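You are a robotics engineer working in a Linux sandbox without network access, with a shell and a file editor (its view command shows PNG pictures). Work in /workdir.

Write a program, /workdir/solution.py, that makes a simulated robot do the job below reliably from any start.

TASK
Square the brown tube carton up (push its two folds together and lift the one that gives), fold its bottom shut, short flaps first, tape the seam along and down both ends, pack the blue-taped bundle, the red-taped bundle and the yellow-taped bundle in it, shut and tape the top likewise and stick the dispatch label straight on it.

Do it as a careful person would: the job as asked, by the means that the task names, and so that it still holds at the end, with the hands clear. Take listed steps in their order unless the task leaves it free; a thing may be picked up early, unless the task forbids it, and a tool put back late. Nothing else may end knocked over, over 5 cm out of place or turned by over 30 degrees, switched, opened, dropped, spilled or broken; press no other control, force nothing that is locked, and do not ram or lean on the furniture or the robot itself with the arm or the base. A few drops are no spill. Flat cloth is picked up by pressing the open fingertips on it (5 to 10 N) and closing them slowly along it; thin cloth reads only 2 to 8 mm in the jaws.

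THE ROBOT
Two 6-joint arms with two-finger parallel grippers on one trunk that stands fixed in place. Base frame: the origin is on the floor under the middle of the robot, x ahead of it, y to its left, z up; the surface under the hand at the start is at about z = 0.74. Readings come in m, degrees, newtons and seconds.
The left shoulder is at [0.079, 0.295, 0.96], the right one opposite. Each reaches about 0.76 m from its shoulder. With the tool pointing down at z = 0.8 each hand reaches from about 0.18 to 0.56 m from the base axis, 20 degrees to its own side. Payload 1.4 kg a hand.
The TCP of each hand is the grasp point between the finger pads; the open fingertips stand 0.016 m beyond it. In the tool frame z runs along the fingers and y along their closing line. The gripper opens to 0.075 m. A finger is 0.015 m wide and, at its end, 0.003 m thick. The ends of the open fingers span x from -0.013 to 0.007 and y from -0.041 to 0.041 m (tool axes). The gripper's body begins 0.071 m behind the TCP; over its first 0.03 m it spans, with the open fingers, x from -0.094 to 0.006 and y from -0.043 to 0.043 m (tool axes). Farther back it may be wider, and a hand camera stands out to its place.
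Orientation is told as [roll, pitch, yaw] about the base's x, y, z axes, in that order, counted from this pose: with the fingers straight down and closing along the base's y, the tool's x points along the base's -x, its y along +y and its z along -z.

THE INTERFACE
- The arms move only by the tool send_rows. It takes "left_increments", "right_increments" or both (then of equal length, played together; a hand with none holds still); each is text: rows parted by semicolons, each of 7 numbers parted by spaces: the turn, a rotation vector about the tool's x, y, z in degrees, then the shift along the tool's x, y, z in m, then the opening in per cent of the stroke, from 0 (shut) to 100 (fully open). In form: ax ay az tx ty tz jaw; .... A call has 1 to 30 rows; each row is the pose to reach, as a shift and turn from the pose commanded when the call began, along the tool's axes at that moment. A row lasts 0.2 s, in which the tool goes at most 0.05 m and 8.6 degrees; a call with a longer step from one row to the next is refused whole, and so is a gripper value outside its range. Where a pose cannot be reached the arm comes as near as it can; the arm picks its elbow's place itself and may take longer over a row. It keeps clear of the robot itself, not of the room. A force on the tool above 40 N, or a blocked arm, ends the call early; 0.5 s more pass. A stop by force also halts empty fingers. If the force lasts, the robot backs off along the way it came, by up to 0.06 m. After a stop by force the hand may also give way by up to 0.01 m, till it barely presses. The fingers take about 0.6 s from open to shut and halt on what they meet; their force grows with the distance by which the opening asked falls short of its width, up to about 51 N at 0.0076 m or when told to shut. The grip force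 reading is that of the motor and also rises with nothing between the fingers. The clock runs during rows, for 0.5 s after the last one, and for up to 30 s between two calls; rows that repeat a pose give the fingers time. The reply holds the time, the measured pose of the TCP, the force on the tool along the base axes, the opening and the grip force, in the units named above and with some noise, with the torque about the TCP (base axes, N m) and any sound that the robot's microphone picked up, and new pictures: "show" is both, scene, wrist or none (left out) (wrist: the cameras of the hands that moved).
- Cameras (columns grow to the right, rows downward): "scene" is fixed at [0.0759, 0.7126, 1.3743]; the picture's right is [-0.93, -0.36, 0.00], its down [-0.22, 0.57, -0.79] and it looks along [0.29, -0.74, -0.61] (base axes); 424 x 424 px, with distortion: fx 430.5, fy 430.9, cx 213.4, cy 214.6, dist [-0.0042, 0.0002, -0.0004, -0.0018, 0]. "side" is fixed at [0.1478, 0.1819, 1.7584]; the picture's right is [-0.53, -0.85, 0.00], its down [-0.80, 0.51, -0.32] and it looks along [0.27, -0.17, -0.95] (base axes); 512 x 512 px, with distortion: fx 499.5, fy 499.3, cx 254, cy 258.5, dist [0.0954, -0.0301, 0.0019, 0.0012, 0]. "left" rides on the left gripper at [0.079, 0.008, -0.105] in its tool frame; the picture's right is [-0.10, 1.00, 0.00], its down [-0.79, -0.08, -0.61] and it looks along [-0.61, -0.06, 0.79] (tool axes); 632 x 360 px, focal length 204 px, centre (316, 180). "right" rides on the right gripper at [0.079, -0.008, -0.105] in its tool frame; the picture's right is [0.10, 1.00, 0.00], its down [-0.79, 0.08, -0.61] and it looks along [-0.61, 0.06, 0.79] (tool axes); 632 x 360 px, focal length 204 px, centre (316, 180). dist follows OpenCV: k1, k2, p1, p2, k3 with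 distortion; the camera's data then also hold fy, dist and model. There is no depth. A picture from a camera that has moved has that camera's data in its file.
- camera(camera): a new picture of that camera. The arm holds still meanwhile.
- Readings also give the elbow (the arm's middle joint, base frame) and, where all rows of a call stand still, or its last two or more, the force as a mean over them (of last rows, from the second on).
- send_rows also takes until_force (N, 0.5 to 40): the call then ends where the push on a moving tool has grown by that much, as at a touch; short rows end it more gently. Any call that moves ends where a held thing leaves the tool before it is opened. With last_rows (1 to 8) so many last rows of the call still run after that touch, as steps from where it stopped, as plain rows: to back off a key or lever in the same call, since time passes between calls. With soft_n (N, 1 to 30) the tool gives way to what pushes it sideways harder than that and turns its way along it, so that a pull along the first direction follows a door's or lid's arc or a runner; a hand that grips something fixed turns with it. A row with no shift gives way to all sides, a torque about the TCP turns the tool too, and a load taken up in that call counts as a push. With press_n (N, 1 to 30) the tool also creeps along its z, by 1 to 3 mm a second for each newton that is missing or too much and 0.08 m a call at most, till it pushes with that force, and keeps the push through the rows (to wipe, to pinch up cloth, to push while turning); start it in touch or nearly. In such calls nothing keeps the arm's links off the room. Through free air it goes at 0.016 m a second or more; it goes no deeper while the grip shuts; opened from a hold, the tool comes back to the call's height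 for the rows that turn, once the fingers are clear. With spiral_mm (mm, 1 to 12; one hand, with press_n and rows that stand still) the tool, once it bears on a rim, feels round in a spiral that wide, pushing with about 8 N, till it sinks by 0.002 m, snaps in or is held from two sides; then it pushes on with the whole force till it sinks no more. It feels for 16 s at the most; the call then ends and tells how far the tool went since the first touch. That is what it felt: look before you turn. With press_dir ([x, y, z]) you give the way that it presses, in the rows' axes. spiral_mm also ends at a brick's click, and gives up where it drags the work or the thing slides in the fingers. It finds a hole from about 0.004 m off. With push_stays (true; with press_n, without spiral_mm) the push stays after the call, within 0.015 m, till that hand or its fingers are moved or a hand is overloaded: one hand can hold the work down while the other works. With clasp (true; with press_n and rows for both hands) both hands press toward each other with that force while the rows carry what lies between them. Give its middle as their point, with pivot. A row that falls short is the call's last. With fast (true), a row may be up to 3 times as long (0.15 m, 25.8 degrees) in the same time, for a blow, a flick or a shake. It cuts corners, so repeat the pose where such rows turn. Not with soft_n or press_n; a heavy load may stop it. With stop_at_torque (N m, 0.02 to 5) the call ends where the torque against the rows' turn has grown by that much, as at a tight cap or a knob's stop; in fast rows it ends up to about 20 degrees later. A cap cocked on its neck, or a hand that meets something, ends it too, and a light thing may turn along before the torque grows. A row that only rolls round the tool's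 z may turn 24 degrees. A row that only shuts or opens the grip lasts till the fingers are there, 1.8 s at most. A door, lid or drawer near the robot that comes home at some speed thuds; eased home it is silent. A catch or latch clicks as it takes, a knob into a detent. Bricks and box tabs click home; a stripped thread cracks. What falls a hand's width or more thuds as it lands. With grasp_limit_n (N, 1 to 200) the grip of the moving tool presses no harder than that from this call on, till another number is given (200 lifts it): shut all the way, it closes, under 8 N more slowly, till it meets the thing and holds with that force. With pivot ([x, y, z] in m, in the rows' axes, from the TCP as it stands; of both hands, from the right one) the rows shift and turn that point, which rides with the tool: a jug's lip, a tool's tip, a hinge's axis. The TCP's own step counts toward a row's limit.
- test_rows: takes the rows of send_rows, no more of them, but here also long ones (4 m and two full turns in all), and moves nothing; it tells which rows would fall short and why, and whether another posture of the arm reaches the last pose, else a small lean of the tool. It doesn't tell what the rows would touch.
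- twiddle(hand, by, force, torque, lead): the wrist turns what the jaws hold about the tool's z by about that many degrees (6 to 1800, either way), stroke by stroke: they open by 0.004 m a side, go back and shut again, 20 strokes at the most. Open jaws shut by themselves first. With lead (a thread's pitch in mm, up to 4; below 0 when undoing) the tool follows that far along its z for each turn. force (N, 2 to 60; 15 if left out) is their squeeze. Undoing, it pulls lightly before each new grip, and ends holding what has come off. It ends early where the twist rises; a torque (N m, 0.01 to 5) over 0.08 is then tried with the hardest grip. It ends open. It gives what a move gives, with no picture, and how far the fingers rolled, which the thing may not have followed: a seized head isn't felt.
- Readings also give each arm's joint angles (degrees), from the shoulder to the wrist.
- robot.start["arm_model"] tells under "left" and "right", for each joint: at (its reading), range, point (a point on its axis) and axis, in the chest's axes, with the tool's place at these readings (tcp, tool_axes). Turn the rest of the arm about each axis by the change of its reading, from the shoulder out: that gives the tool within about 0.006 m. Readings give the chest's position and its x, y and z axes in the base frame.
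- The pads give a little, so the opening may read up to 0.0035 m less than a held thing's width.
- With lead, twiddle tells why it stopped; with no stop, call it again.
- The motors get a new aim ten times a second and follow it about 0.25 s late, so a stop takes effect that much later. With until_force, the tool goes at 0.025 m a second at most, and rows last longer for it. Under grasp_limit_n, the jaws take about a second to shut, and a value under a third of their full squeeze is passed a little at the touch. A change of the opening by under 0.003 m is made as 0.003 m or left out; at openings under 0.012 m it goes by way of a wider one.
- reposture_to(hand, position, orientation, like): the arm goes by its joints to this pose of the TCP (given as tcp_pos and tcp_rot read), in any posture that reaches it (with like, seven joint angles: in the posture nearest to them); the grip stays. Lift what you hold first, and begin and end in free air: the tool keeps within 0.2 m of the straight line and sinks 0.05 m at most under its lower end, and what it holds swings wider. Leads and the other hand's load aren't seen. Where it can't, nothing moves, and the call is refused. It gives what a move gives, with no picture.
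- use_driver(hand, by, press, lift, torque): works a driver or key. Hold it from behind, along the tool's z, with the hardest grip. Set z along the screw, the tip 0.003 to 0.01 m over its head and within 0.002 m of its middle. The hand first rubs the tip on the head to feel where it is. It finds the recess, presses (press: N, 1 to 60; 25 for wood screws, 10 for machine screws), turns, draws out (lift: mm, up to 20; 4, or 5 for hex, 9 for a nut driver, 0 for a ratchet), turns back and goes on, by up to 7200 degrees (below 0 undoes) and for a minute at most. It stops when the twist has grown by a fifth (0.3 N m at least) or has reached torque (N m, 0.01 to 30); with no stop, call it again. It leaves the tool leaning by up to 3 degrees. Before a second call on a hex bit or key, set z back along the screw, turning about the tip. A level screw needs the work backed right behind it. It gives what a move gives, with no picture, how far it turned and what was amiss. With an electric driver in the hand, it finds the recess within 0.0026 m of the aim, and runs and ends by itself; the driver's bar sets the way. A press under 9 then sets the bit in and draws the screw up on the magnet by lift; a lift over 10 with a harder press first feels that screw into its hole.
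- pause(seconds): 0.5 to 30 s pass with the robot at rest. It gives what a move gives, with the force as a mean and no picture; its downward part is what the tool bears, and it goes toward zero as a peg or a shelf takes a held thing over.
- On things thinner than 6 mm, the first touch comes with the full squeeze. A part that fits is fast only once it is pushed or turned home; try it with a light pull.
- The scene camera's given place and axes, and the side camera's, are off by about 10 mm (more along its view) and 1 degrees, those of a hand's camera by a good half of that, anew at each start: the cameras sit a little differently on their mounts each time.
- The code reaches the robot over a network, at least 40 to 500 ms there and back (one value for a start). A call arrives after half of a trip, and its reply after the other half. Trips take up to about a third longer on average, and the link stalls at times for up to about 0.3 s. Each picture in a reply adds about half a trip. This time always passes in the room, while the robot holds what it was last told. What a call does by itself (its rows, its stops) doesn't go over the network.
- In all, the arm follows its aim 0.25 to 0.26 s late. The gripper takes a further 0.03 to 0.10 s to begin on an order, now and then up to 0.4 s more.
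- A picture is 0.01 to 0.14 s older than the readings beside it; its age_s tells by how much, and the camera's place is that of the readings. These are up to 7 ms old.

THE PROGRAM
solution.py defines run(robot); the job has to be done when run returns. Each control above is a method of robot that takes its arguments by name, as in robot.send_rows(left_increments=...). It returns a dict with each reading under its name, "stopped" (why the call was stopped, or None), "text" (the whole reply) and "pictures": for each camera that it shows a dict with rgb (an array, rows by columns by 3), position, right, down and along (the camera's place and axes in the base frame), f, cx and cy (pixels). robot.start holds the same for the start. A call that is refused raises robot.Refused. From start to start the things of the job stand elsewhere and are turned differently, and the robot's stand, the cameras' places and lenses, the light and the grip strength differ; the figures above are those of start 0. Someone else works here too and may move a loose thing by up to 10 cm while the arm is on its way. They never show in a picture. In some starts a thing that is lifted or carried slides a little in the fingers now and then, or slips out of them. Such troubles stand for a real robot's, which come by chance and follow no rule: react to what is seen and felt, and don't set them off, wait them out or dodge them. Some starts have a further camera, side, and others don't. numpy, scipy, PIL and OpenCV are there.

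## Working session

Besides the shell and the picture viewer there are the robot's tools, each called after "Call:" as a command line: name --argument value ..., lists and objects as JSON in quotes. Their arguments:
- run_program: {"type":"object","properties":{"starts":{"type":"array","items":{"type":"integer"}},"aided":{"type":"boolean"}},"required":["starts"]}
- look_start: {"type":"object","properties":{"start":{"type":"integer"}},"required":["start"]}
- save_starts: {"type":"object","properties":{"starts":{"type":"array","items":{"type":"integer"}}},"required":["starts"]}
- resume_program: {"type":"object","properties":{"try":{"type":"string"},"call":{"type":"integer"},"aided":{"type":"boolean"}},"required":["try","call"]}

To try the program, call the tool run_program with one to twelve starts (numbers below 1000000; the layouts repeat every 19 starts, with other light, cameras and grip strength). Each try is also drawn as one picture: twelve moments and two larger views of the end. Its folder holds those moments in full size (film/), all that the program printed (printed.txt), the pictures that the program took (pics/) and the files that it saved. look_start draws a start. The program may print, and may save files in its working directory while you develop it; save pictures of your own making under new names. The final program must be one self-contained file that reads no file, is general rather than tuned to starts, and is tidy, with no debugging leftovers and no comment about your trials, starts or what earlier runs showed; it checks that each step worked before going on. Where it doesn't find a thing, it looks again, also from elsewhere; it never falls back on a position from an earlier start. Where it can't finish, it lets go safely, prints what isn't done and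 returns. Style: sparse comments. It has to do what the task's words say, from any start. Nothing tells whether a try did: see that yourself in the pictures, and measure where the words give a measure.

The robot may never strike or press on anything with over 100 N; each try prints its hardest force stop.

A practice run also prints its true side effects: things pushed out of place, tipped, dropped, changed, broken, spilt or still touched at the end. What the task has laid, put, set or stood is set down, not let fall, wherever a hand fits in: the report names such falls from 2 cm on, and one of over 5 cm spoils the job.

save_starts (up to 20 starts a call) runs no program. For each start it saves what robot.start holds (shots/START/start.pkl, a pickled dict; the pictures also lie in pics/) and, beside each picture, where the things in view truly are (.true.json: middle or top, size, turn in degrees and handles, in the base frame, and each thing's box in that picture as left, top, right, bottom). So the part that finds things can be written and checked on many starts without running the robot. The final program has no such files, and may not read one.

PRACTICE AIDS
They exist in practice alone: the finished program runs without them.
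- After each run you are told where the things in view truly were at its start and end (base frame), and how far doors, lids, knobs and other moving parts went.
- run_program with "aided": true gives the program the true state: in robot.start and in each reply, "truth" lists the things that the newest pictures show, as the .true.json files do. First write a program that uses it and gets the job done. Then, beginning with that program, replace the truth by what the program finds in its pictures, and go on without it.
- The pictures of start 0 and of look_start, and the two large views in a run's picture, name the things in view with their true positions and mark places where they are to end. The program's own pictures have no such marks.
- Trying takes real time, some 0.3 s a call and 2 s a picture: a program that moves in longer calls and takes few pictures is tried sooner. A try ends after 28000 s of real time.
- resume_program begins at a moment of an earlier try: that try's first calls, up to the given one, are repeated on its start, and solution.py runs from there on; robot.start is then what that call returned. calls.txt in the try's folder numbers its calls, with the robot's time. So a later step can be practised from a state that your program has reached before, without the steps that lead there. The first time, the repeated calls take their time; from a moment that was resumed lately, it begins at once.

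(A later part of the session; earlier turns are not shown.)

```bash
cd /workdir; grep -v ' plan ' runs/164_start199/log.txt | cut -c1-170 | head -80; cat runs/164_start199/printed.txt
```

```text
 444 == again(job,1)
 446     L[435 11 776.9] f[ 0.4  0.1 -3.7] r3 w56.1 b(352 15 765 180) car(310 21 792 89) bb90 bt1 fb90 ft1 lb90 lt-2 lw90 rb90 rt1 lab(524 -435 815 -92) r(441 19 765 180)
 447   SLID red bundle [ 6.  2. 29.] w56.1 -> [ 6.  6. 31.] w0.0
 447     L[435 11 777.0] f[ 0.   0.1 -3.5] r7 w0.0 r(445 19 765 180)
 447 FREE_HANDS   t=849
 449     L[414 11 897.1] f[-0.8  0.   2.2] r2 w0.0 
 461   locate None C(0.386 0.017 88.7) c91 f[ 3  3 -2  2] share [0.91, 0.94, 0.83, 0.75, 0.65, 0.58, 0.58] n 378 true(0.310 0.021 0.792 89.0)
 461 RETAKE red bundle  t=862
 468   inspect True C(0.384 0.020 88.8) c92 f[ 2  7 -1  2] share [0.94] n 374 true(0.310 0.021 0.792 89.0)
 470     L[385 -6 987.9] f[ 0.2 -0.3 -1. ] r2 w49.5 gun(345 -601 769 5) y(414 679 758 -111)
 471     L[433 15 750.4] f[-0.2  0.  -3.1] r3 w49.5 
 472     L[433 15 748.7] f[-0.6  0.2 -2.2] r7 w37.1 r(438 19 765 -180)
 473     L[428 16 744.5] f[-0.4  0.2 -1.4] r5 w47.9 
 474     L[428 16 744.4] f[-0.1  0.1 -1.9] r2 w36.9 r(432 19 765 179)
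 475     L[429 16 744.6] f[-0.5  0.2 -1.4] r2 w47.9 
 476     L[427 17 743.7] f[-0.1  0.2 -1.5] r2 w36.9 
 477     L[384 -4 992.1] f[-0.3  0.4 -0.4] r4 w36.9 r(387 4 1012 173)
 478     L[437 16 782.0] f[ 0.2  0.1 -1.3] r3 w36.4 r(439 18 802 179)
 479     L[437 18 767.8] f[ 0.5 -0.  -1.8] r3 w36.4 r(439 19 788 179)
 480     L[428 21 747.8] f[-0.1 -0.2  2.4] r2 w36.4 r(431 23 767 179)
 481     L[430 19 750.4] f[ 0.3 -0.1  1.4] r2 w46.4 
 482     L[384 15 969.8] f[-0.1  0.1  1.4] r9 w46.4 
 483   shows_inside True 
 483 PUT_IN yellow bundle  t=914
 484     L[384 15 969.8] f[-0.2  0.1  1.7] r2 w60.4 
 489   check yellow bundle True (0.412 0.676 157.7) true(0.414 0.679 0.758 -111.0)
 490     L[412 676 760.1] f[ 0.6  0.2 -2. ] r1 w60.4 def(170 950 891 -100) fee(550 -436 777 -92)
 491     L[411 676 749.6] f[ 0.4  0.  -1.1] r4 w60.4 
 492     L[410 676 746.0] f[ 0.2  0.  -0.4] r1 w38.2 
 493     L[413 677 775.3] f[-0.  -0.1 -0.4] r6 w38.2 y(415 679 786 -112)
 494   grip yellow bundle [ 0.4  0.2 -0.8 -0.1 -2.3  0. ] share 0.84 n 74 est [0.413 0.677 0.785] true(0.415 0.679 0.786 -112.0) tilt 0
 499   inspect True C(0.384 0.021 89.0) c92 f[ 2  8 -2  2] share [0.94] n 352 true(0.310 0.021 0.792 89.0)
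 500   grip yellow bundle [ 0.2  1.1 -0.1 -0.1 -0.4  0.2] share 0.80 n 70 est [0.382 0.    1.002] true(0.385 0.003 1.001 -1.0) tilt 21
 501     L[384 18 855.7] f[ 0.   0.1 -1.4] r2 w38.2 y(389 22 865 0)
   <502 send_rows> heard: thud
 502     L[385 19 856.2] f[-0.1 -0.1 -1.8] r1 w56.3 b(339 15 765 175) r(440 24 765 -174) y(390 23 765 0)
 503   SLID yellow bundle [-1. -2.  5.] w38.2 -> [  2.   2. 110.] w0.0
 503     L[386 19 858.9] f[-0.2 -0.  -2.1] r3 w0.0 
 503  TROUBLE in put_in: test drop
 503 FREE_HANDS   t=953
 516   locate None C(0.385 0.017 88.8) c90 f[1 3 4 3] share [0.93, 0.93, 0.85, 0.8, 0.7, 0.63, 0.62] n 416 true(0.309 0.021 0.792 89.0)
 516 RETAKE yellow bundle  t=964
 523   inspect True C(0.385 0.019 88.9) c90 f[1 8 3 2] share [0.89] n 348 true(0.309 0.021 0.792 89.0)
 525     L[385 -5 990.7] f[ 0.3 -0.6 -1.9] r2 w49.1 
 526     L[382 17 747.8] f[-0.3  0.1 -1.8] r2 w49.1 
 527     L[381 18 745.2] f[-0.2  0.1 -1.4] r2 w38.2 
 528     L[381 18 745.3] f[-0.3  0.1 -1.1] r2 w48.3 
 529     L[381 18 744.9] f[-0.   0.1 -1.6] r2 w38.2 
 530     L[381 18 743.3] f[-0.6  0.1 -0. ] r3 w48.3 
 531     L[381 19 743.5] f[-0.4 -0.  -0.4] r2 w38.4 
 532     L[383 -4 990.8] f[-0.4  0.4  0.2] r13 w38.4 y(386 5 1011 -1)
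 533     L[389 17 781.5] f[ 0.1  0.3 -1. ] r2 w38.4 y(394 20 803 -1)
 534     L[389 17 767.7] f[ 0.3  0.3 -1.5] r3 w38.4 y(394 20 789 -1)
 535     L[384 19 749.0] f[0.  0.  2.1] r2 w38.4 y(390 23 770 -1)
 536     L[385 19 749.2] f[-0.   0.   2.2] r2 w46.4 y(390 23 765 0)
 537     L[382 13 970.1] f[-0.2  0.1  1.6] r4 w46.4 
 538   shows_inside True 
 538 END t=1009 cpu=6 MB=130
```

```bash
cd /workdir && for s in 162 181 133 190 193 198 200 201 202 204; do echo "== $s $(tail -1 runs/159_start$s/log.txt)"; grep 'TROUBLE\|stopped' runs/159_start$s/log.txt | cut -c1-150; done; sed -i 's/== (turn_over|stick)/== (job.turn_over|stick)/' walls.py; ./py walls.py 159 2>&1 | tail -3
```

```text
== 162  769 END t=1391 cpu=207 MB=225
 601  TROUBLE in move: a move was cut short (out of reach)
== 181  884 END t=1526 cpu=243 MB=247
  30  TROUBLE in move: a move was cut short (out of reach)
 186  TROUBLE in crease: the carton is not where it was
 503  TROUBLE in crease: a short flap has caught on a long one
== 133 1023 END t=1975 cpu=345 MB=280
   <128 send_rows> stopped in row 3 (right hand): the force on the tool passed its limit at 40 N (the readings are from after the stop); the commande
 128  TROUBLE in move: a move was cut short (stopped in row 3 (right hand): the for
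 285  TROUBLE in haul: the carton is not where it was
 611  TROUBLE in crease: a short flap has caught on a long one
 641  TROUBLE in spread: the carton is not where it was
 720  TROUBLE in trap: the flap is not in the fingers
 802  TROUBLE in roll_in: the carton is not where it was
== 190  818 END t=1341 cpu=217 MB=251
 499  TROUBLE in crease: a short flap has caught on a long one
 720  TROUBLE in move: a move was cut short (out of reach)
 724  TROUBLE in move: a move was cut short (out of reach)
== 193  807 END t=1386 cpu=233 MB=281
 269  TROUBLE in tape: the carton leaves no room for the gun
== 198  842 END t=1536 cpu=231 MB=255
 362  TROUBLE in lay_tape: the tape does not take
== 200  758 END t=1404 cpu=208 MB=257
  30  TROUBLE in move: a move was cut short (out of reach)
== 201  904 END t=1650 cpu=259 MB=253
 259  TROUBLE in haul: the carton is not where it was
 581  TROUBLE in crease: a short flap has caught on a long one
== 202  727 END t=1275 cpu=183 MB=261
  79  TROUBLE in stand_by: there is no room for the arms
== 204  767 END t=1300 cpu=190 MB=228
 511  TROUBLE in spread: the flap is not in the fingers
```

View /workdir/v/a.png

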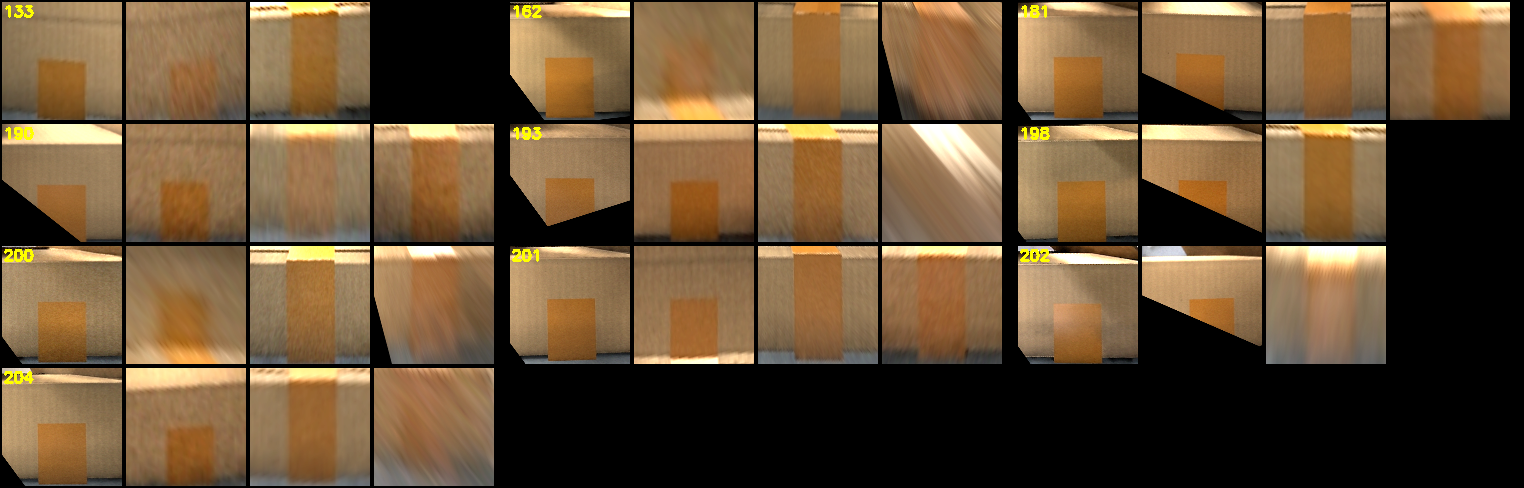

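```bash
cd /workdir && cat src/*.py > solution.py && python3 -m py_compile solution.py && cp solution.py old/solution_final2.py && rm -rf old/src_165 && cp -r src old/src_165 && python3 -m pyflakes solution.py 2>&1 | head; grep -n 'open(\|print(\|pickle\|truth' solution.py; sed -n 1,30p solution.py
```

```text
python3.13: No module named pyflakes
2614:            print("Not done: %s. Reason: %s." % ("; ".join(name for name, _ in steps[k:]), trouble))
"""Squares a tube carton up, tapes its bottom, packs three bundles, tapes its top and labels it."""
import math
import re
from types import SimpleNamespace

import cv2
import numpy as np
from scipy.spatial.transform import Rotation


class Trouble(Exception):
    """A step did not work."""


# ---------------------------------------------------------------- geometry (metres and degrees; all of it takes arrays)

UP = np.array([0.0, 0.0, 1.0])
TABLE = 0.74


def vec(*parts):
    return np.stack(np.broadcast_arrays(*parts), -1).astype(float)


def column(*values):
    """Moments of a motion, laid across the candidates of a search."""
    return np.array(values, float)[:, None]


def norm(v):
```

Call:
run_program --starts '[127,128,129,130,131,132,134,135,136,137,138,139]'

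```text
start 127: the program ran to its end; ended at 1264 s after 771 calls; force stops 0; side effects: none; picture: runs/165_start127/film.png
truly, at the start (base frame, m): brown tube carton middle [0.278, -0.198, 0.742], turned -98.0 degrees; blue-taped bundle middle [0.354, 0.005, 0.758], turned -93.0 degrees; brown tube carton inside top [0.234, -0.192, 0.823], turned -98.0 degrees; red-taped bundle middle [0.38, 0.065, 0.758], turned -90.0 degrees; yellow-taped bundle middle [0.433, 0.158, 0.758], turned -77.0 degrees; dispatch label middle [0.52, -0.439, 0.815], turned -74.0 degrees; brown tube carton front top flap middle [0.368, -0.211, 0.742], turned to 0.0 degrees (shut 90.0, open 0.0); brown tube carton left top flap middle [0.37, -0.171, 0.748], turned to 0.0 degrees (shut 90.0, open 0.0); brown tube carton left wall middle [0.283, -0.158, 0.748], turned to 2.0 degrees (shut 90.0, open 0.0); brown tube carton back top flap middle [0.345, -0.37, 0.751], turned to 0.0 degrees (shut 90.0, open 0.0); brown tube carton back wall middle [0.255, -0.356, 0.751], turned to 178.0 degrees (shut 90.0, open 0.0); brown tube carton front bottom flap middle [0.187, -0.185, 0.742], turned to 0.0 degrees (shut 90.0, open 0.0); brown tube carton left bottom flap middle [0.197, -0.146, 0.748], turned to 0.0 degrees (shut 90.0, open 0.0); brown tube carton back bottom flap middle [0.164, -0.343, 0.751], turned to 0.0 degrees (shut 90.0, open 0.0); label feeder middle [0.545, -0.432, 0.777], turned -74.0 degrees; leaflet middle [0.65, -0.122, 0.873], turned -94.0 degrees
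truly, at the end (base frame, m): brown tube carton middle [0.31, -0.203, 0.792], turned 124.0 degrees; dispatch label middle [0.339, -0.166, 0.845], turned 35.0 degrees; brown tube carton front top flap middle [0.344, -0.181, 0.843], turned to 90.2 degrees (shut 90.0, open 0.0); brown tube carton left top flap middle [0.423, -0.225, 0.839], turned to 89.9 degrees (shut 90.0, open 0.0); brown tube carton left wall middle [0.446, -0.259, 0.792], turned to 89.9 degrees (shut 90.0, open 0.0); blue tape gun middle [0.344, -0.598, 0.769], turned 5.0 degrees; brown tube carton back top flap middle [0.412, -0.135, 0.843], turned to 90.1 degrees (shut 90.0, open 0.0); brown tube carton right top flap middle [0.333, -0.09, 0.839], turned to 89.9 degrees (shut 90.0, open 0.0); label feeder middle [0.545, -0.432, 0.777], turned -74.0 degrees; brown tube carton back wall middle [0.446, -0.112, 0.792], turned to 90.1 degrees (shut 90.0, open 0.0); brown tube carton right wall middle [0.31, -0.057, 0.792], turned to 89.9 degrees (shut 90.0, open 0.0)
truly, parts that move: brown tube carton front top flap turns from 90 (shut) to 0 (open) degrees: 0 at the start, -7.2 to 90.3 on the way, 90.2 at the end; brown tube carton left top flap turns from 90 (shut) to 0 (open) degrees: 0 at the start, -1.4 to 108.7 on the way, 89.9 at the end; brown tube carton left wall turns from 90 (shut) to 0 (open) degrees: 2 at the start, 2 to 119.7 on the way, 89.9 at the end; brown tube carton back top flap turns from 90 (shut) to 0 (open) degrees: 0 at the start, -2.8 to 90.3 on the way, 90.1 at the end; brown tube carton back wall turns from 90 (shut) to 0 (open) degrees: 178 at the start, 60.3 to 178 on the way, 90.1 at the end; brown tube carton front bottom flap turns from 90 (shut) to 0 (open) degrees: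 0 at the start, -0.1 to 90.3 on the way, 90 at the end; brown tube carton left bottom flap turns from 90 (shut) to 0 (open) degrees: 0 at the start, 0 to 132.2 on the way, 89.7 at the end; brown tube carton back bottom flap turns from 90 (shut) to 0 (open) degrees: 0 at the start, -11.6 to 90.3 on the way, 90 at the end

start 128: the program ran to its end; ended at 1361 s after 772 calls; force stops 0; side effects: none; picture: runs/165_start128/film.png
truly, at the start (base frame, m): brown tube carton middle [0.292, -0.147, 0.742], turned -76.0 degrees; blue-taped bundle middle [0.398, 0.022, 0.758], turned -91.0 degrees; brown tube carton inside top [0.249, -0.158, 0.823], turned -76.0 degrees; red-taped bundle middle [0.347, 0.113, 0.758], turned -91.0 degrees; yellow-taped bundle middle [0.364, 0.231, 0.758], turned -56.0 degrees; dispatch label middle [0.584, -0.354, 0.815], turned -87.0 degrees; brown tube carton left top flap middle [0.367, -0.087, 0.748], turned to 0.0 degrees (shut 90.0, open 0.0); brown tube carton left wall middle [0.282, -0.108, 0.748], turned to 2.0 degrees (shut 90.0, open 0.0); brown tube carton front bottom flap middle [0.204, -0.169, 0.742], turned to 0.0 degrees (shut 90.0, open 0.0); brown tube carton left bottom flap middle [0.198, -0.13, 0.748], turned to 0.0 degrees (shut 90.0, open 0.0); brown tube carton back wall middle [0.331, -0.302, 0.751], turned to 178.0 degrees (shut 90.0, open 0.0); brown tube carton front top flap middle [0.381, -0.125, 0.742], turned to 0.0 degrees (shut 90.0, open 0.0); brown tube carton back bottom flap middle [0.242, -0.325, 0.751], turned to 0.0 degrees (shut 90.0, open 0.0); brown tube carton back top flap middle [0.42, -0.28, 0.751], turned to 0.0 degrees (shut 90.0, open 0.0); brown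 tube carton right wall middle [0.341, -0.342, 0.745], turned to 2.0 degrees (shut 90.0, open 0.0); brown tube carton right bottom flap middle [0.256, -0.363, 0.745], turned to -0.0 degrees (shut 90.0, open 0.0)
truly, at the end (base frame, m): brown tube carton middle [0.321, -0.167, 0.792], turned 124.0 degrees; dispatch label middle [0.352, -0.148, 0.845], turned -147.0 degrees; blue tape gun middle [0.348, -0.559, 0.769], turned 3.0 degrees; brown tube carton front top flap middle [0.355, -0.145, 0.843], turned to 90.1 degrees (shut 90.0, open 0.0); brown tube carton left top flap middle [0.434, -0.189, 0.839], turned to 89.8 degrees (shut 90.0, open 0.0); brown tube carton left wall middle [0.457, -0.223, 0.792], turned to 89.9 degrees (shut 90.0, open 0.0); brown tube carton back top flap middle [0.423, -0.099, 0.843], turned to 90.1 degrees (shut 90.0, open 0.0); ball bearing middle [-0.005, 0.43, 0.744], turned 180.0 degrees; brown tube carton right top flap middle [0.344, -0.054, 0.839], turned to 89.8 degrees (shut 90.0, open 0.0); label feeder middle [0.61, -0.352, 0.777], turned -87.0 degrees; brown tube carton back wall middle [0.457, -0.076, 0.792], turned to 90.1 degrees (shut 90.0, open 0.0); brown tube carton right wall middle [0.322, -0.02, 0.792], turned to 89.9 degrees (shut 90.0, open 0.0); nylon parts holder middle [-0.078, 0.492, 0.756], turned 180.0 degrees
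truly, parts that move: brown tube carton left top flap turns from 90 (shut) to 0 (open) degrees: 0 at the start, -1.8 to 109.6 on the way, 89.8 at the end; brown tube carton left wall turns from 90 (shut) to 0 (open) degrees: 2 at the start, 2 to 119 on the way, 89.9 at the end; brown tube carton front bottom flap turns from 90 (shut) to 0 (open) degrees: 0 at the start, -1.5 to 90.3 on the way, 90.1 at the end; brown tube carton left bottom flap turns from 90 (shut) to 0 (open) degrees: 0 at the start, 0 to 128.7 on the way, 89.7 at the end; brown tube carton back wall turns from 90 (shut) to 0 (open) degrees: 178 at the start, 61 to 178 on the way, 90.1 at the end; brown tube carton front top flap turns from 90 (shut) to 0 (open) degrees: 0 at the start, -7.2 to 90.3 on the way, 90.1 at the end; brown tube carton back bottom flap turns from 90 (shut) to 0 (open) degrees: 0 at the start, -11.3 to 90.3 on the way, 90 at the end; brown tube carton back top flap turns from 90 (shut) to 0 (open) degrees: 0 at the start, -4.1 to 90.3 on the way, 90.1 at the end

start 129: the program ran to its end; ended at 1356 s after 748 calls; force stops 0; side effects: none; picture: runs/165_start129/film.png
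truly, at the start (base frame, m): brown tube carton middle [0.432, -0.115, 0.742], turned -73.0 degrees; blue-taped bundle middle [0.57, 0.088, 0.758], turned 103.0 degrees; brown tube carton inside top [0.39, -0.129, 0.823], turned -73.0 degrees; red-taped bundle middle [0.53, 0.165, 0.758], turned -90.0 degrees; yellow-taped bundle middle [0.44, 0.263, 0.758], turned -94.0 degrees; dispatch label middle [0.679, -0.331, 0.815], turned -97.0 degrees; brown tube carton left bottom flap middle [0.337, -0.103, 0.748], turned to 0.0 degrees (shut 90.0, open 0.0); brown tube carton front bottom flap middle [0.345, -0.142, 0.742], turned to 0.0 degrees (shut 90.0, open 0.0); brown tube carton back bottom flap middle [0.393, -0.295, 0.751], turned to 0.0 degrees (shut 90.0, open 0.0); brown tube carton left wall middle [0.42, -0.077, 0.748], turned to 2.0 degrees (shut 90.0, open 0.0); brown tube carton back wall middle [0.48, -0.268, 0.751], turned to 178.0 degrees (shut 90.0, open 0.0); brown tube carton left top flap middle [0.504, -0.051, 0.748], turned to 0.0 degrees (shut 90.0, open 0.0); brown tube carton front top flap middle [0.519, -0.088, 0.742], turned to 0.0 degrees (shut 90.0, open 0.0); brown tube carton back top flap middle [0.567, -0.241, 0.751], turned to 0.0 degrees (shut 90.0, open 0.0)
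truly, at the end (base frame, m): brown tube carton middle [0.417, -0.112, 0.792], turned 148.0 degrees; dispatch label middle [0.432, -0.073, 0.845], turned -122.0 degrees; blue tape gun middle [0.493, -0.499, 0.769], turned 5.0 degrees; brown tube carton front top flap middle [0.439, -0.077, 0.843], turned to 90.1 degrees (shut 90.0, open 0.0); brown tube carton left top flap middle [0.529, -0.085, 0.839], turned to 89.8 degrees (shut 90.0, open 0.0); brown tube carton front bottom flap middle [0.439, -0.077, 0.742], turned to 90.0 degrees (shut 90.0, open 0.0); brown tube carton right top flap middle [0.391, 0.001, 0.839], turned to 89.8 degrees (shut 90.0, open 0.0); brown tube carton left wall middle [0.564, -0.106, 0.792], turned to 89.8 degrees (shut 90.0, open 0.0); brown tube carton right wall middle [0.357, 0.022, 0.792], turned to 89.8 degrees (shut 90.0, open 0.0)
truly, parts that move: brown tube carton left bottom flap turns from 90 (shut) to 0 (open) degrees: 0 at the start, 0 to 128.5 on the way, 89.7 at the end; brown tube carton front bottom flap turns from 90 (shut) to 0 (open) degrees: 0 at the start, -12.7 to 90.3 on the way, 90 at the end; brown tube carton back bottom flap turns from 90 (shut) to 0 (open) degrees: 0 at the start, -11.1 to 90.3 on the way, 90 at the end; brown tube carton left wall turns from 90 (shut) to 0 (open) degrees: 2 at the start, 2 to 118.6 on the way, 89.8 at the end; brown tube carton back wall turns from 90 (shut) to 0 (open) degrees: 178 at the start, 61.4 to 178 on the way, 90.2 at the end; brown tube carton left top flap turns from 90 (shut) to 0 (open) degrees: 0 at the start, -2.8 to 103.5 on the way, 89.8 at the end; brown tube carton front top flap turns from 90 (shut) to 0 (open) degrees: 0 at the start, -5 to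 90.3 on the way, 90.1 at the end; brown tube carton back top flap turns from 90 (shut) to 0 (open) degrees: 0 at the start, -0.6 to 90.3 on the way, 90.1 at the end

start 130: the program ran to its end; ended at 1244 s after 708 calls; force stops 0; side effects: none; picture: runs/165_start130/film.png
truly, at the start (base frame, m): brown tube carton middle [0.417, -0.134, 0.742], turned -90.0 degrees; blue-taped bundle middle [0.507, 0.038, 0.758], turned 95.0 degrees; brown tube carton inside top [0.372, -0.134, 0.823], turned -90.0 degrees; red-taped bundle middle [0.532, 0.106, 0.758], turned -89.0 degrees; yellow-taped bundle middle [0.55, 0.195, 0.758], turned 77.0 degrees; dispatch label middle [0.654, -0.363, 0.815], turned -109.0 degrees; brown tube carton back bottom flap middle [0.325, -0.294, 0.751], turned to 0.0 degrees (shut 90.0, open 0.0); brown tube carton front bottom flap middle [0.326, -0.134, 0.742], turned to 0.0 degrees (shut 90.0, open 0.0); brown tube carton back wall middle [0.416, -0.294, 0.751], turned to 178.0 degrees (shut 90.0, open 0.0); brown tube carton left bottom flap middle [0.33, -0.094, 0.748], turned to 0.0 degrees (shut 90.0, open 0.0); ball bearing middle [0.145, 0.43, 0.744], turned 180.0 degrees; brown tube carton left wall middle [0.417, -0.094, 0.748], turned to 2.0 degrees (shut 90.0, open 0.0); ball bearing middle [0.145, 0.5, 0.744], turned 180.0 degrees; brown tube carton back top flap middle [0.508, -0.294, 0.751], turned to 0.0 degrees (shut 90.0, open 0.0); brown tube carton front top flap middle [0.508, -0.134, 0.742], turned to 0.0 degrees (shut 90.0, open 0.0); brown tube carton left top flap middle [0.505, -0.094, 0.748], turned to 0.0 degrees (shut 90.0, open 0.0)
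truly, at the end (base frame, m): brown tube carton middle [0.423, -0.119, 0.792], turned 147.0 degrees; dispatch label middle [0.435, -0.078, 0.845], turned -124.0 degrees; ball bearing middle [0.145, 0.43, 0.744], turned 180.0 degrees; ball bearing middle [0.145, 0.5, 0.744], turned 180.0 degrees; nylon parts holder middle [0.072, 0.492, 0.756], turned 180.0 degrees; blue tape gun middle [0.498, -0.548, 0.769], turned 6.0 degrees; brown tube carton front top flap middle [0.446, -0.085, 0.843], turned to 90.2 degrees (shut 90.0, open 0.0); brown tube carton left top flap middle [0.536, -0.095, 0.839], turned to 89.9 degrees (shut 90.0, open 0.0); brown tube carton right top flap middle [0.4, -0.005, 0.839], turned to 89.9 degrees (shut 90.0, open 0.0); brown tube carton left wall middle [0.57, -0.117, 0.792], turned to 89.8 degrees (shut 90.0, open 0.0)
truly, parts that move: brown tube carton back bottom flap turns from 90 (shut) to 0 (open) degrees: 0 at the start, -10.4 to 90.3 on the way, 90 at the end; brown tube carton front bottom flap turns from 90 (shut) to 0 (open) degrees: 0 at the start, -1 to 90.3 on the way, 90 at the end; brown tube carton back wall turns from 90 (shut) to 0 (open) degrees: 178 at the start, 59.6 to 178 on the way, 90.2 at the end; brown tube carton left bottom flap turns from 90 (shut) to 0 (open) degrees: 0 at the start, -1.7 to 131.9 on the way, 89.7 at the end; brown tube carton left wall turns from 90 (shut) to 0 (open) degrees: 2 at the start, 2 to 120.4 on the way, 89.8 at the end; brown tube carton back top flap turns from 90 (shut) to 0 (open) degrees: 0 at the start, -0.3 to 90.3 on the way, 90.1 at the end; brown tube carton front top flap turns from 90 (shut) to 0 (open) degrees: 0 at the start, -6.3 to 90.3 on the way, 90.2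 at the end; brown tube carton left top flap turns from 90 (shut) to 0 (open) degrees: 0 at the start, -2.3 to 104.3 on the way, 89.9 at the end

start 131: the program ran to its end; ended at 1328 s after 754 calls; force stops 0; side effects: none; picture: runs/165_start131/film.png
truly, at the start (base frame, m): brown tube carton middle [0.36, -0.09, 0.742], turned -90.0 degrees; blue-taped bundle middle [0.376, 0.097, 0.758], turned -97.0 degrees; brown tube carton inside top [0.315, -0.09, 0.823], turned -90.0 degrees; red-taped bundle middle [0.348, 0.184, 0.758], turned 96.0 degrees; yellow-taped bundle middle [0.426, 0.324, 0.758], turned 135.0 degrees; dispatch label middle [0.585, -0.3, 0.815], turned -90.0 degrees; brown tube carton front bottom flap middle [0.269, -0.09, 0.742], turned to 0.0 degrees (shut 90.0, open 0.0); brown tube carton left bottom flap middle [0.273, -0.05, 0.748], turned to 0.0 degrees (shut 90.0, open 0.0); brown tube carton left wall middle [0.36, -0.05, 0.748], turned to 2.0 degrees (shut 90.0, open 0.0); brown tube carton back bottom flap middle [0.269, -0.25, 0.751], turned to 0.0 degrees (shut 90.0, open 0.0); brown tube carton back wall middle [0.36, -0.25, 0.751], turned to 178.0 degrees (shut 90.0, open 0.0); brown tube carton front top flap middle [0.451, -0.09, 0.742], turned to 0.0 degrees (shut 90.0, open 0.0); brown tube carton left top flap middle [0.447, -0.05, 0.748], turned to 0.0 degrees (shut 90.0, open 0.0); brown tube carton right bottom flap middle [0.272, -0.29, 0.745], turned to -0.0 degrees (shut 90.0, open 0.0); brown tube carton right wall middle [0.36, -0.29, 0.745], turned to 2.0 degrees (shut 90.0, open 0.0); brown tube carton back top flap middle [0.451, -0.25, 0.751], turned to 0.0 degrees (shut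 90.0, open 0.0)
truly, at the end (base frame, m): brown tube carton middle [0.396, -0.144, 0.792], turned 146.0 degrees; dispatch label middle [0.416, -0.108, 0.845], turned -124.0 degrees; blue tape gun middle [0.391, -0.497, 0.769], turned 5.0 degrees; brown tube carton front top flap middle [0.418, -0.111, 0.843], turned to 90.1 degrees (shut 90.0, open 0.0); brown tube carton left top flap middle [0.509, -0.122, 0.839], turned to 89.8 degrees (shut 90.0, open 0.0); brown tube carton right top flap middle [0.374, -0.031, 0.839], turned to 89.8 degrees (shut 90.0, open 0.0); nylon parts holder middle [-0.028, 0.542, 0.756], turned 180.0 degrees; label feeder middle [0.611, -0.3, 0.777], turned -90.0 degrees; brown tube carton left wall middle [0.542, -0.145, 0.792], turned to 89.8 degrees (shut 90.0, open 0.0); brown tube carton back top flap middle [0.465, -0.042, 0.843], turned to 90.1 degrees (shut 90.0, open 0.0); brown tube carton right wall middle [0.341, -0.008, 0.792], turned to 89.8 degrees (shut 90.0, open 0.0)
truly, parts that move: brown tube carton front bottom flap turns from 90 (shut) to 0 (open) degrees: 0 at the start, -11.5 to 90.2 on the way, 90 at the end; brown tube carton left bottom flap turns from 90 (shut) to 0 (open) degrees: 0 at the start, 0 to 127.1 on the way, 89.7 at the end; brown tube carton left wall turns from 90 (shut) to 0 (open) degrees: 2 at the start, 2 to 120.2 on the way, 89.8 at the end; brown tube carton back bottom flap turns from 90 (shut) to 0 (open) degrees: 0 at the start, -12.2 to 90.3 on the way, 90 at the end; brown tube carton back wall turns from 90 (shut) to 0 (open) degrees: 178 at the start, 59.8 to 178 on the way, 90.2 at the end; brown tube carton front top flap turns from 90 (shut) to 0 (open) degrees: 0 at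 the start, -4.3 to 90.3 on the way, 90.1 at the end; brown tube carton left top flap turns from 90 (shut) to 0 (open) degrees: 0 at the start, -1.1 to 103.1 on the way, 89.8 at the end; brown tube carton right bottom flap turns from 90 (shut) to 0 (open) degrees: -0 at the start, -0 to 115.7 on the way, 89.7 at the end

start 132: the program ran to its end; ended at 1666 s after 813 calls; force stops 0; side effects: none; picture: runs/165_start132/film.png
truly, at the start (base frame, m): brown tube carton middle [0.362, -0.19, 0.742], turned -74.0 degrees; blue-taped bundle middle [0.498, 0.016, 0.758], turned 1.0 degrees; brown tube carton inside top [0.319, -0.203, 0.823], turned -74.0 degrees; red-taped bundle middle [0.367, 0.262, 0.758], turned -99.0 degrees; yellow-taped bundle middle [0.265, 0.121, 0.758], turned -70.0 degrees; dispatch label middle [0.605, -0.357, 0.815], turned -72.0 degrees; brown tube carton front bottom flap middle [0.275, -0.216, 0.742], turned to 0.0 degrees (shut 90.0, open 0.0); brown tube carton left bottom flap middle [0.267, -0.176, 0.748], turned to 0.0 degrees (shut 90.0, open 0.0); brown tube carton left wall middle [0.351, -0.151, 0.748], turned to 2.0 degrees (shut 90.0, open 0.0); brown tube carton back bottom flap middle [0.32, -0.369, 0.751], turned to 0.0 degrees (shut 90.0, open 0.0); brown tube carton back wall middle [0.407, -0.343, 0.751], turned to 178.0 degrees (shut 90.0, open 0.0); brown tube carton left top flap middle [0.435, -0.127, 0.748], turned to 0.0 degrees (shut 90.0, open 0.0); brown tube carton front top flap middle [0.45, -0.164, 0.742], turned to 0.0 degrees (shut 90.0, open 0.0); brown tube carton back top flap middle [0.495, -0.318, 0.751], turned to 0.0 degrees (shut 90.0, open 0.0); blue tape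 gun middle [0.343, -0.548, 0.769], turned 5.0 degrees; label feeder middle [0.63, -0.349, 0.777], turned -72.0 degrees
truly, at the end (base frame, m): brown tube carton middle [0.317, -0.259, 0.792], turned 116.0 degrees; dispatch label middle [0.342, -0.21, 0.845], turned 25.0 degrees; brown tube carton front top flap middle [0.354, -0.241, 0.843], turned to 90.1 degrees (shut 90.0, open 0.0); brown tube carton left top flap middle [0.426, -0.297, 0.839], turned to 89.8 degrees (shut 90.0, open 0.0); brown tube carton left wall middle [0.444, -0.333, 0.792], turned to 90.0 degrees (shut 90.0, open 0.0); blue tape gun middle [0.344, -0.547, 0.769], turned 5.0 degrees; brown tube carton back top flap middle [0.428, -0.206, 0.843], turned to 90.1 degrees (shut 90.0, open 0.0); brown tube carton right top flap middle [0.356, -0.15, 0.839], turned to 89.8 degrees (shut 90.0, open 0.0); brown tube carton back wall middle [0.465, -0.188, 0.792], turned to 90.0 degrees (shut 90.0, open 0.0); brown tube carton back bottom flap middle [0.428, -0.206, 0.742], turned to 90.0 degrees (shut 90.0, open 0.0); brown tube carton right wall middle [0.339, -0.113, 0.792], turned to 90.0 degrees (shut 90.0, open 0.0); label feeder middle [0.63, -0.349, 0.777], turned -72.0 degrees
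truly, parts that move: brown tube carton front bottom flap turns from 90 (shut) to 0 (open) degrees: 0 at the start, -1.5 to 90.3 on the way, 90 at the end; brown tube carton left bottom flap turns from 90 (shut) to 0 (open) degrees: 0 at the start, -0.7 to 134 on the way, 89.7 at the end; brown tube carton left wall turns from 90 (shut) to 0 (open) degrees: 2 at the start, 2 to 119.7 on the way, 90 at the end; brown tube carton back bottom flap turns from 90 (shut) to 0 (open) degrees: 0 at the start, -13.9 to 90.3 on the way, 90 at the end; brown tube carton back wall turns from 90 (shut) to 0 (open) degrees: 178 at the start, 60.3 to 178 on the way, 90 at the end; brown tube carton left top flap turns from 90 (shut) to 0 (open) degrees: 0 at the start, -0.5 to 104.1 on the way, 89.8 at the end; brown tube carton front top flap turns from 90 (shut) to 0 (open) degrees: 0 at the start, -6.4 to 90.3 on the way, 90.1 at the end; brown tube carton back top flap turns from 90 (shut) to 0 (open) degrees: 0 at the start, -17 to 90.3 on the way, 90.1 at the end

start 134: the program ran to its end; ended at 1440 s after 751 calls; force stops 0; side effects: none; picture: runs/165_start134/film.png
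truly, at the start (base frame, m): brown tube carton middle [0.331, -0.141, 0.742], turned -77.0 degrees; blue-taped bundle middle [0.366, 0.041, 0.758], turned -94.0 degrees; brown tube carton inside top [0.287, -0.151, 0.823], turned -77.0 degrees; red-taped bundle middle [0.408, 0.126, 0.758], turned -92.0 degrees; yellow-taped bundle middle [0.42, 0.266, 0.758], turned 133.0 degrees; dispatch label middle [0.587, -0.348, 0.815], turned -93.0 degrees; brown tube carton back wall middle [0.366, -0.297, 0.751], turned to 178.0 degrees (shut 90.0, open 0.0); brown tube carton back bottom flap middle [0.277, -0.317, 0.751], turned to 0.0 degrees (shut 90.0, open 0.0); brown tube carton front bottom flap middle [0.241, -0.161, 0.742], turned to 0.0 degrees (shut 90.0, open 0.0); brown tube carton left wall middle [0.322, -0.102, 0.748], turned to 2.0 degrees (shut 90.0, open 0.0); brown tube carton right wall middle [0.375, -0.336, 0.745], turned to 2.0 degrees (shut 90.0, open 0.0); brown tube carton back top flap middle [0.455, -0.276, 0.751], turned to 0.0 degrees (shut 90.0, open 0.0); brown tube carton left bottom flap middle [0.236, -0.121, 0.748], turned to 0.0 degrees (shut 90.0, open 0.0); brown tube carton right bottom flap middle [0.29, -0.355, 0.745], turned to -0.0 degrees (shut 90.0, open 0.0); brown tube carton front top flap middle [0.42, -0.12, 0.742], turned to 0.0 degrees (shut 90.0, open 0.0); brown tube carton left top flap middle [0.407, -0.082, 0.748], turned to 0.0 degrees (shut 90.0, open 0.0)
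truly, at the end (base frame, m): brown tube carton middle [0.286, -0.117, 0.792], turned 112.0 degrees; dispatch label middle [0.328, -0.103, 0.845], turned 21.0 degrees; blue tape gun middle [0.392, -0.547, 0.769], turned 6.0 degrees; brown tube carton left top flap middle [0.392, -0.161, 0.839], turned to 89.9 degrees (shut 90.0, open 0.0); brown tube carton left wall middle [0.408, -0.199, 0.792], turned to 89.8 degrees (shut 90.0, open 0.0); brown tube carton front top flap middle [0.324, -0.102, 0.843], turned to 90.2 degrees (shut 90.0, open 0.0); brown tube carton back top flap middle [0.4, -0.07, 0.843], turned to 90.1 degrees (shut 90.0, open 0.0); slotted rotor middle [-0.028, 0.564, 0.785], turned 0.0 degrees; nylon parts holder middle [-0.028, 0.492, 0.756], turned 180.0 degrees; label feeder middle [0.613, -0.349, 0.777], turned -93.0 degrees; brown tube carton right top flap middle [0.331, -0.011, 0.839], turned to 89.9 degrees (shut 90.0, open 0.0); brown tube carton back wall middle [0.438, -0.055, 0.792], turned to 90.2 degrees (shut 90.0, open 0.0)
truly, parts that move: brown tube carton back wall turns from 90 (shut) to 0 (open) degrees: 178 at the start, 59.3 to 178 on the way, 90.2 at the end; brown tube carton back bottom flap turns from 90 (shut) to 0 (open) degrees: 0 at the start, -13.2 to 90.3 on the way, 90 at the end; brown tube carton front bottom flap turns from 90 (shut) to 0 (open) degrees: 0 at the start, -1.5 to 90.3 on the way, 90 at the end; brown tube carton left wall turns from 90 (shut) to 0 (open) degrees: 2 at the start, 2 to 120.7 on the way, 89.8 at the end; brown tube carton right wall turns from 90 (shut) to 0 (open) degrees: 2 at the start, 2 to 120.7 on the way, 89.8 at the end; brown tube carton back top flap turns from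 90 (shut) to 0 (open) degrees: 0 at the start, -4.9 to 90.3 on the way, 90.1 at the end; brown tube carton left bottom flap turns from 90 (shut) to 0 (open) degrees: 0 at the start, -1.5 to 127.6 on the way, 89.7 at the end; brown tube carton right bottom flap turns from 90 (shut) to 0 (open) degrees: -0 at the start, -0 to 114.5 on the way, 89.7 at the end

start 135: the program ran to its end; ended at 797 s after 486 calls; force stops 0; side effects: none; picture: runs/165_start135/film.png
truly, at the start (base frame, m): brown tube carton middle [0.389, -0.237, 0.742], turned -90.0 degrees; blue-taped bundle middle [0.552, -0.114, 0.758], turned 7.0 degrees; brown tube carton inside top [0.344, -0.237, 0.823], turned -90.0 degrees; red-taped bundle middle [0.377, 0.029, 0.758], turned -84.0 degrees; yellow-taped bundle middle [0.332, 0.158, 0.758], turned -116.0 degrees; dispatch label middle [0.561, -0.426, 0.815], turned -106.0 degrees; brown tube carton front bottom flap middle [0.298, -0.237, 0.742], turned to 0.0 degrees (shut 90.0, open 0.0); brown tube carton left bottom flap middle [0.302, -0.197, 0.748], turned to 0.0 degrees (shut 90.0, open 0.0); brown tube carton back bottom flap middle [0.297, -0.397, 0.751], turned to 0.0 degrees (shut 90.0, open 0.0); brown tube carton left wall middle [0.389, -0.197, 0.748], turned to 2.0 degrees (shut 90.0, open 0.0); brown tube carton back wall middle [0.388, -0.397, 0.751], turned to 178.0 degrees (shut 90.0, open 0.0); brown tube carton front top flap middle [0.48, -0.238, 0.742], turned to 0.0 degrees (shut 90.0, open 0.0); brown tube carton left top flap middle [0.477, -0.198, 0.748], turned to 0.0 degrees (shut 90.0, open 0.0); brown tube carton back top flap middle [0.48, -0.398, 0.751], turned to 0.0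 degrees (shut 90.0, open 0.0); ball bearing middle [0.045, 0.45, 0.744], turned -180.0 degrees; blue tape gun middle [0.394, -0.598, 0.769], turned 5.0 degrees
truly, at the end (base frame, m): brown tube carton middle [0.309, 0.011, 0.792], turned 88.0 degrees; blue-taped bundle middle [0.552, -0.114, 0.758], turned 7.0 degrees; brown tube carton inside top [0.391, 0.008, 0.748], turned 88.0 degrees; red-taped bundle middle [0.247, 0.508, 0.758], turned 63.0 degrees; yellow-taped bundle middle [0.344, 0.671, 0.758], turned -29.0 degrees; dispatch label middle [0.561, -0.426, 0.815], turned -106.0 degrees; brown tube carton right top flap middle [0.396, 0.13, 0.88], turned to 0.5 degrees (shut 90.0, open 0.0); blue tape gun middle [0.394, -0.596, 0.769], turned 6.0 degrees; brown tube carton left top flap middle [0.387, -0.114, 0.88], turned to -1.0 degrees (shut 90.0, open 0.0); ball bearing middle [0.045, 0.45, 0.744], turned -180.0 degrees; brown tube carton right wall middle [0.396, 0.13, 0.792], turned to 89.7 degrees (shut 90.0, open 0.0); brown tube carton left wall middle [0.387, -0.113, 0.792], turned to 89.7 degrees (shut 90.0, open 0.0); slotted rotor middle [-0.028, 0.514, 0.785], turned 0.0 degrees; fibre vane middle [-0.028, 0.464, 0.755], turned 0.0 degrees; brown tube carton front top flap middle [0.31, 0.011, 0.884], turned to 1.1 degrees (shut 90.0, open 0.0); nylon parts holder middle [-0.028, 0.442, 0.756], turned 180.0 degrees
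truly, parts that move: brown tube carton front bottom flap turns from 90 (shut) to 0 (open) degrees: 0 at the start, -0.2 to 90.3 on the way, 90.1 at the end; brown tube carton left bottom flap turns from 90 (shut) to 0 (open) degrees: 0 at the start, -0.1 to 133.2 on the way, 89.8 at the end; brown tube carton back bottom flap turns from 90 (shut) to 0 (open) degrees: 0 at the start, -13.6 to 90.3 on the way, 90.1 at the end; brown tube carton left wall turns from 90 (shut) to 0 (open) degrees: 2 at the start, 2 to 132 on the way, 89.7 at the end; brown tube carton back wall turns from 90 (shut) to 0 (open) degrees: 178 at the start, 48 to 178 on the way, 90.3 at the end; brown tube carton front top flap turns from 90 (shut) to 0 (open) degrees: 0 at the start, -6.1 to 3 on the way, 1.1 at the end; brown tube carton left top flap turns from 90 (shut) to 0 (open) degrees: 0 at the start, -1.1 to 1.1 on the way, -1 at the end; brown tube carton back top flap turns from 90 (shut) to 0 (open) degrees: 0 at the start, -0.7 to 2.7 on the way, 1 at the end
Not done: pack the bundles; shut and tape the top; stick the label on; put the tape gun back. Reason: there is no room for the arms.

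start 136: the program ran to its end; ended at 1761 s after 883 calls; force stops 0; side effects: none; picture: runs/165_start136/film.png
truly, at the start (base frame, m): brown tube carton middle [0.482, 0.205, 0.742], turned -42.0 degrees; blue-taped bundle middle [0.378, 0.347, 0.758], turned -43.0 degrees; brown tube carton inside top [0.452, 0.172, 0.823], turned -42.0 degrees; red-taped bundle middle [0.323, 0.437, 0.758], turned -38.0 degrees; yellow-taped bundle middle [0.235, 0.526, 0.758], turned -31.0 degrees; dispatch label middle [0.759, 0.217, 0.815], turned -45.0 degrees; brown tube carton left wall middle [0.452, 0.232, 0.748], turned to 2.0 degrees (shut 90.0, open 0.0); brown tube carton left top flap middle [0.511, 0.297, 0.748], turned to 0.0 degrees (shut 90.0, open 0.0); brown tube carton left bottom flap middle [0.393, 0.168, 0.748], turned to 0.0 degrees (shut 90.0, open 0.0); brown tube carton front bottom flap middle [0.42, 0.138, 0.742], turned to 0.0 degrees (shut 90.0, open 0.0); brown tube carton front top flap middle [0.543, 0.273, 0.742], turned to 0.0 degrees (shut 90.0, open 0.0); leaflet middle [0.601, 0.538, 0.873], turned -47.0 degrees; brown tube carton back bottom flap middle [0.538, 0.03, 0.751], turned to 0.0 degrees (shut 90.0, open 0.0); brown tube carton back wall middle [0.6, 0.097, 0.751], turned to 178.0 degrees (shut 90.0, open 0.0); brown tube carton back top flap middle [0.661, 0.165, 0.751], turned to 0.0 degrees (shut 90.0, open 0.0)
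truly, at the end (base frame, m): brown tube carton middle [0.377, 0.077, 0.792], turned 147.0 degrees; dispatch label middle [0.411, 0.107, 0.845], turned -123.0 degrees; brown tube carton right top flap middle [0.355, 0.19, 0.839], turned to 89.9 degrees (shut 90.0, open 0.0); brown tube carton right wall middle [0.321, 0.212, 0.792], turned to 89.9 degrees (shut 90.0, open 0.0); brown tube carton back top flap middle [0.445, 0.179, 0.843], turned to 90.1 degrees (shut 90.0, open 0.0); brown tube carton back wall middle [0.468, 0.213, 0.792], turned to 90.1 degrees (shut 90.0, open 0.0); brown tube carton front top flap middle [0.4, 0.111, 0.843], turned to 90.1 degrees (shut 90.0, open 0.0); leaflet middle [0.601, 0.538, 0.873], turned -47.0 degrees; brown tube carton left top flap middle [0.49, 0.1, 0.839], turned to 89.9 degrees (shut 90.0, open 0.0); brown tube carton front bottom flap middle [0.4, 0.111, 0.742], turned to 90.0 degrees (shut 90.0, open 0.0)
truly, parts that move: brown tube carton left wall turns from 90 (shut) to 0 (open) degrees: 2 at the start, 2 to 119.5 on the way, 89.9 at the end; brown tube carton left top flap turns from 90 (shut) to 0 (open) degrees: 0 at the start, -3.3 to 103.1 on the way, 89.9 at the end; brown tube carton left bottom flap turns from 90 (shut) to 0 (open) degrees: 0 at the start, -0.7 to 133.7 on the way, 89.7 at the end; brown tube carton front bottom flap turns from 90 (shut) to 0 (open) degrees: 0 at the start, -2.2 to 90.3 on the way, 90 at the end; brown tube carton front top flap turns from 90 (shut) to 0 (open) degrees: 0 at the start, -4.9 to 90.3 on the way, 90.1 at the end; brown tube carton back bottom flap turns from 90 (shut) to 0 (open) degrees: 0 at the start, -7 to 90.3 on the way, 90 at the end; brown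 tube carton back wall turns from 90 (shut) to 0 (open) degrees: 178 at the start, 60.5 to 178 on the way, 90.1 at the end; brown tube carton back top flap turns from 90 (shut) to 0 (open) degrees: 0 at the start, -15 to 90.3 on the way, 90.1 at the end

start 137: the program ran to its end; ended at 1524 s after 748 calls; force stops 0; side effects: none; picture: runs/165_start137/film.png
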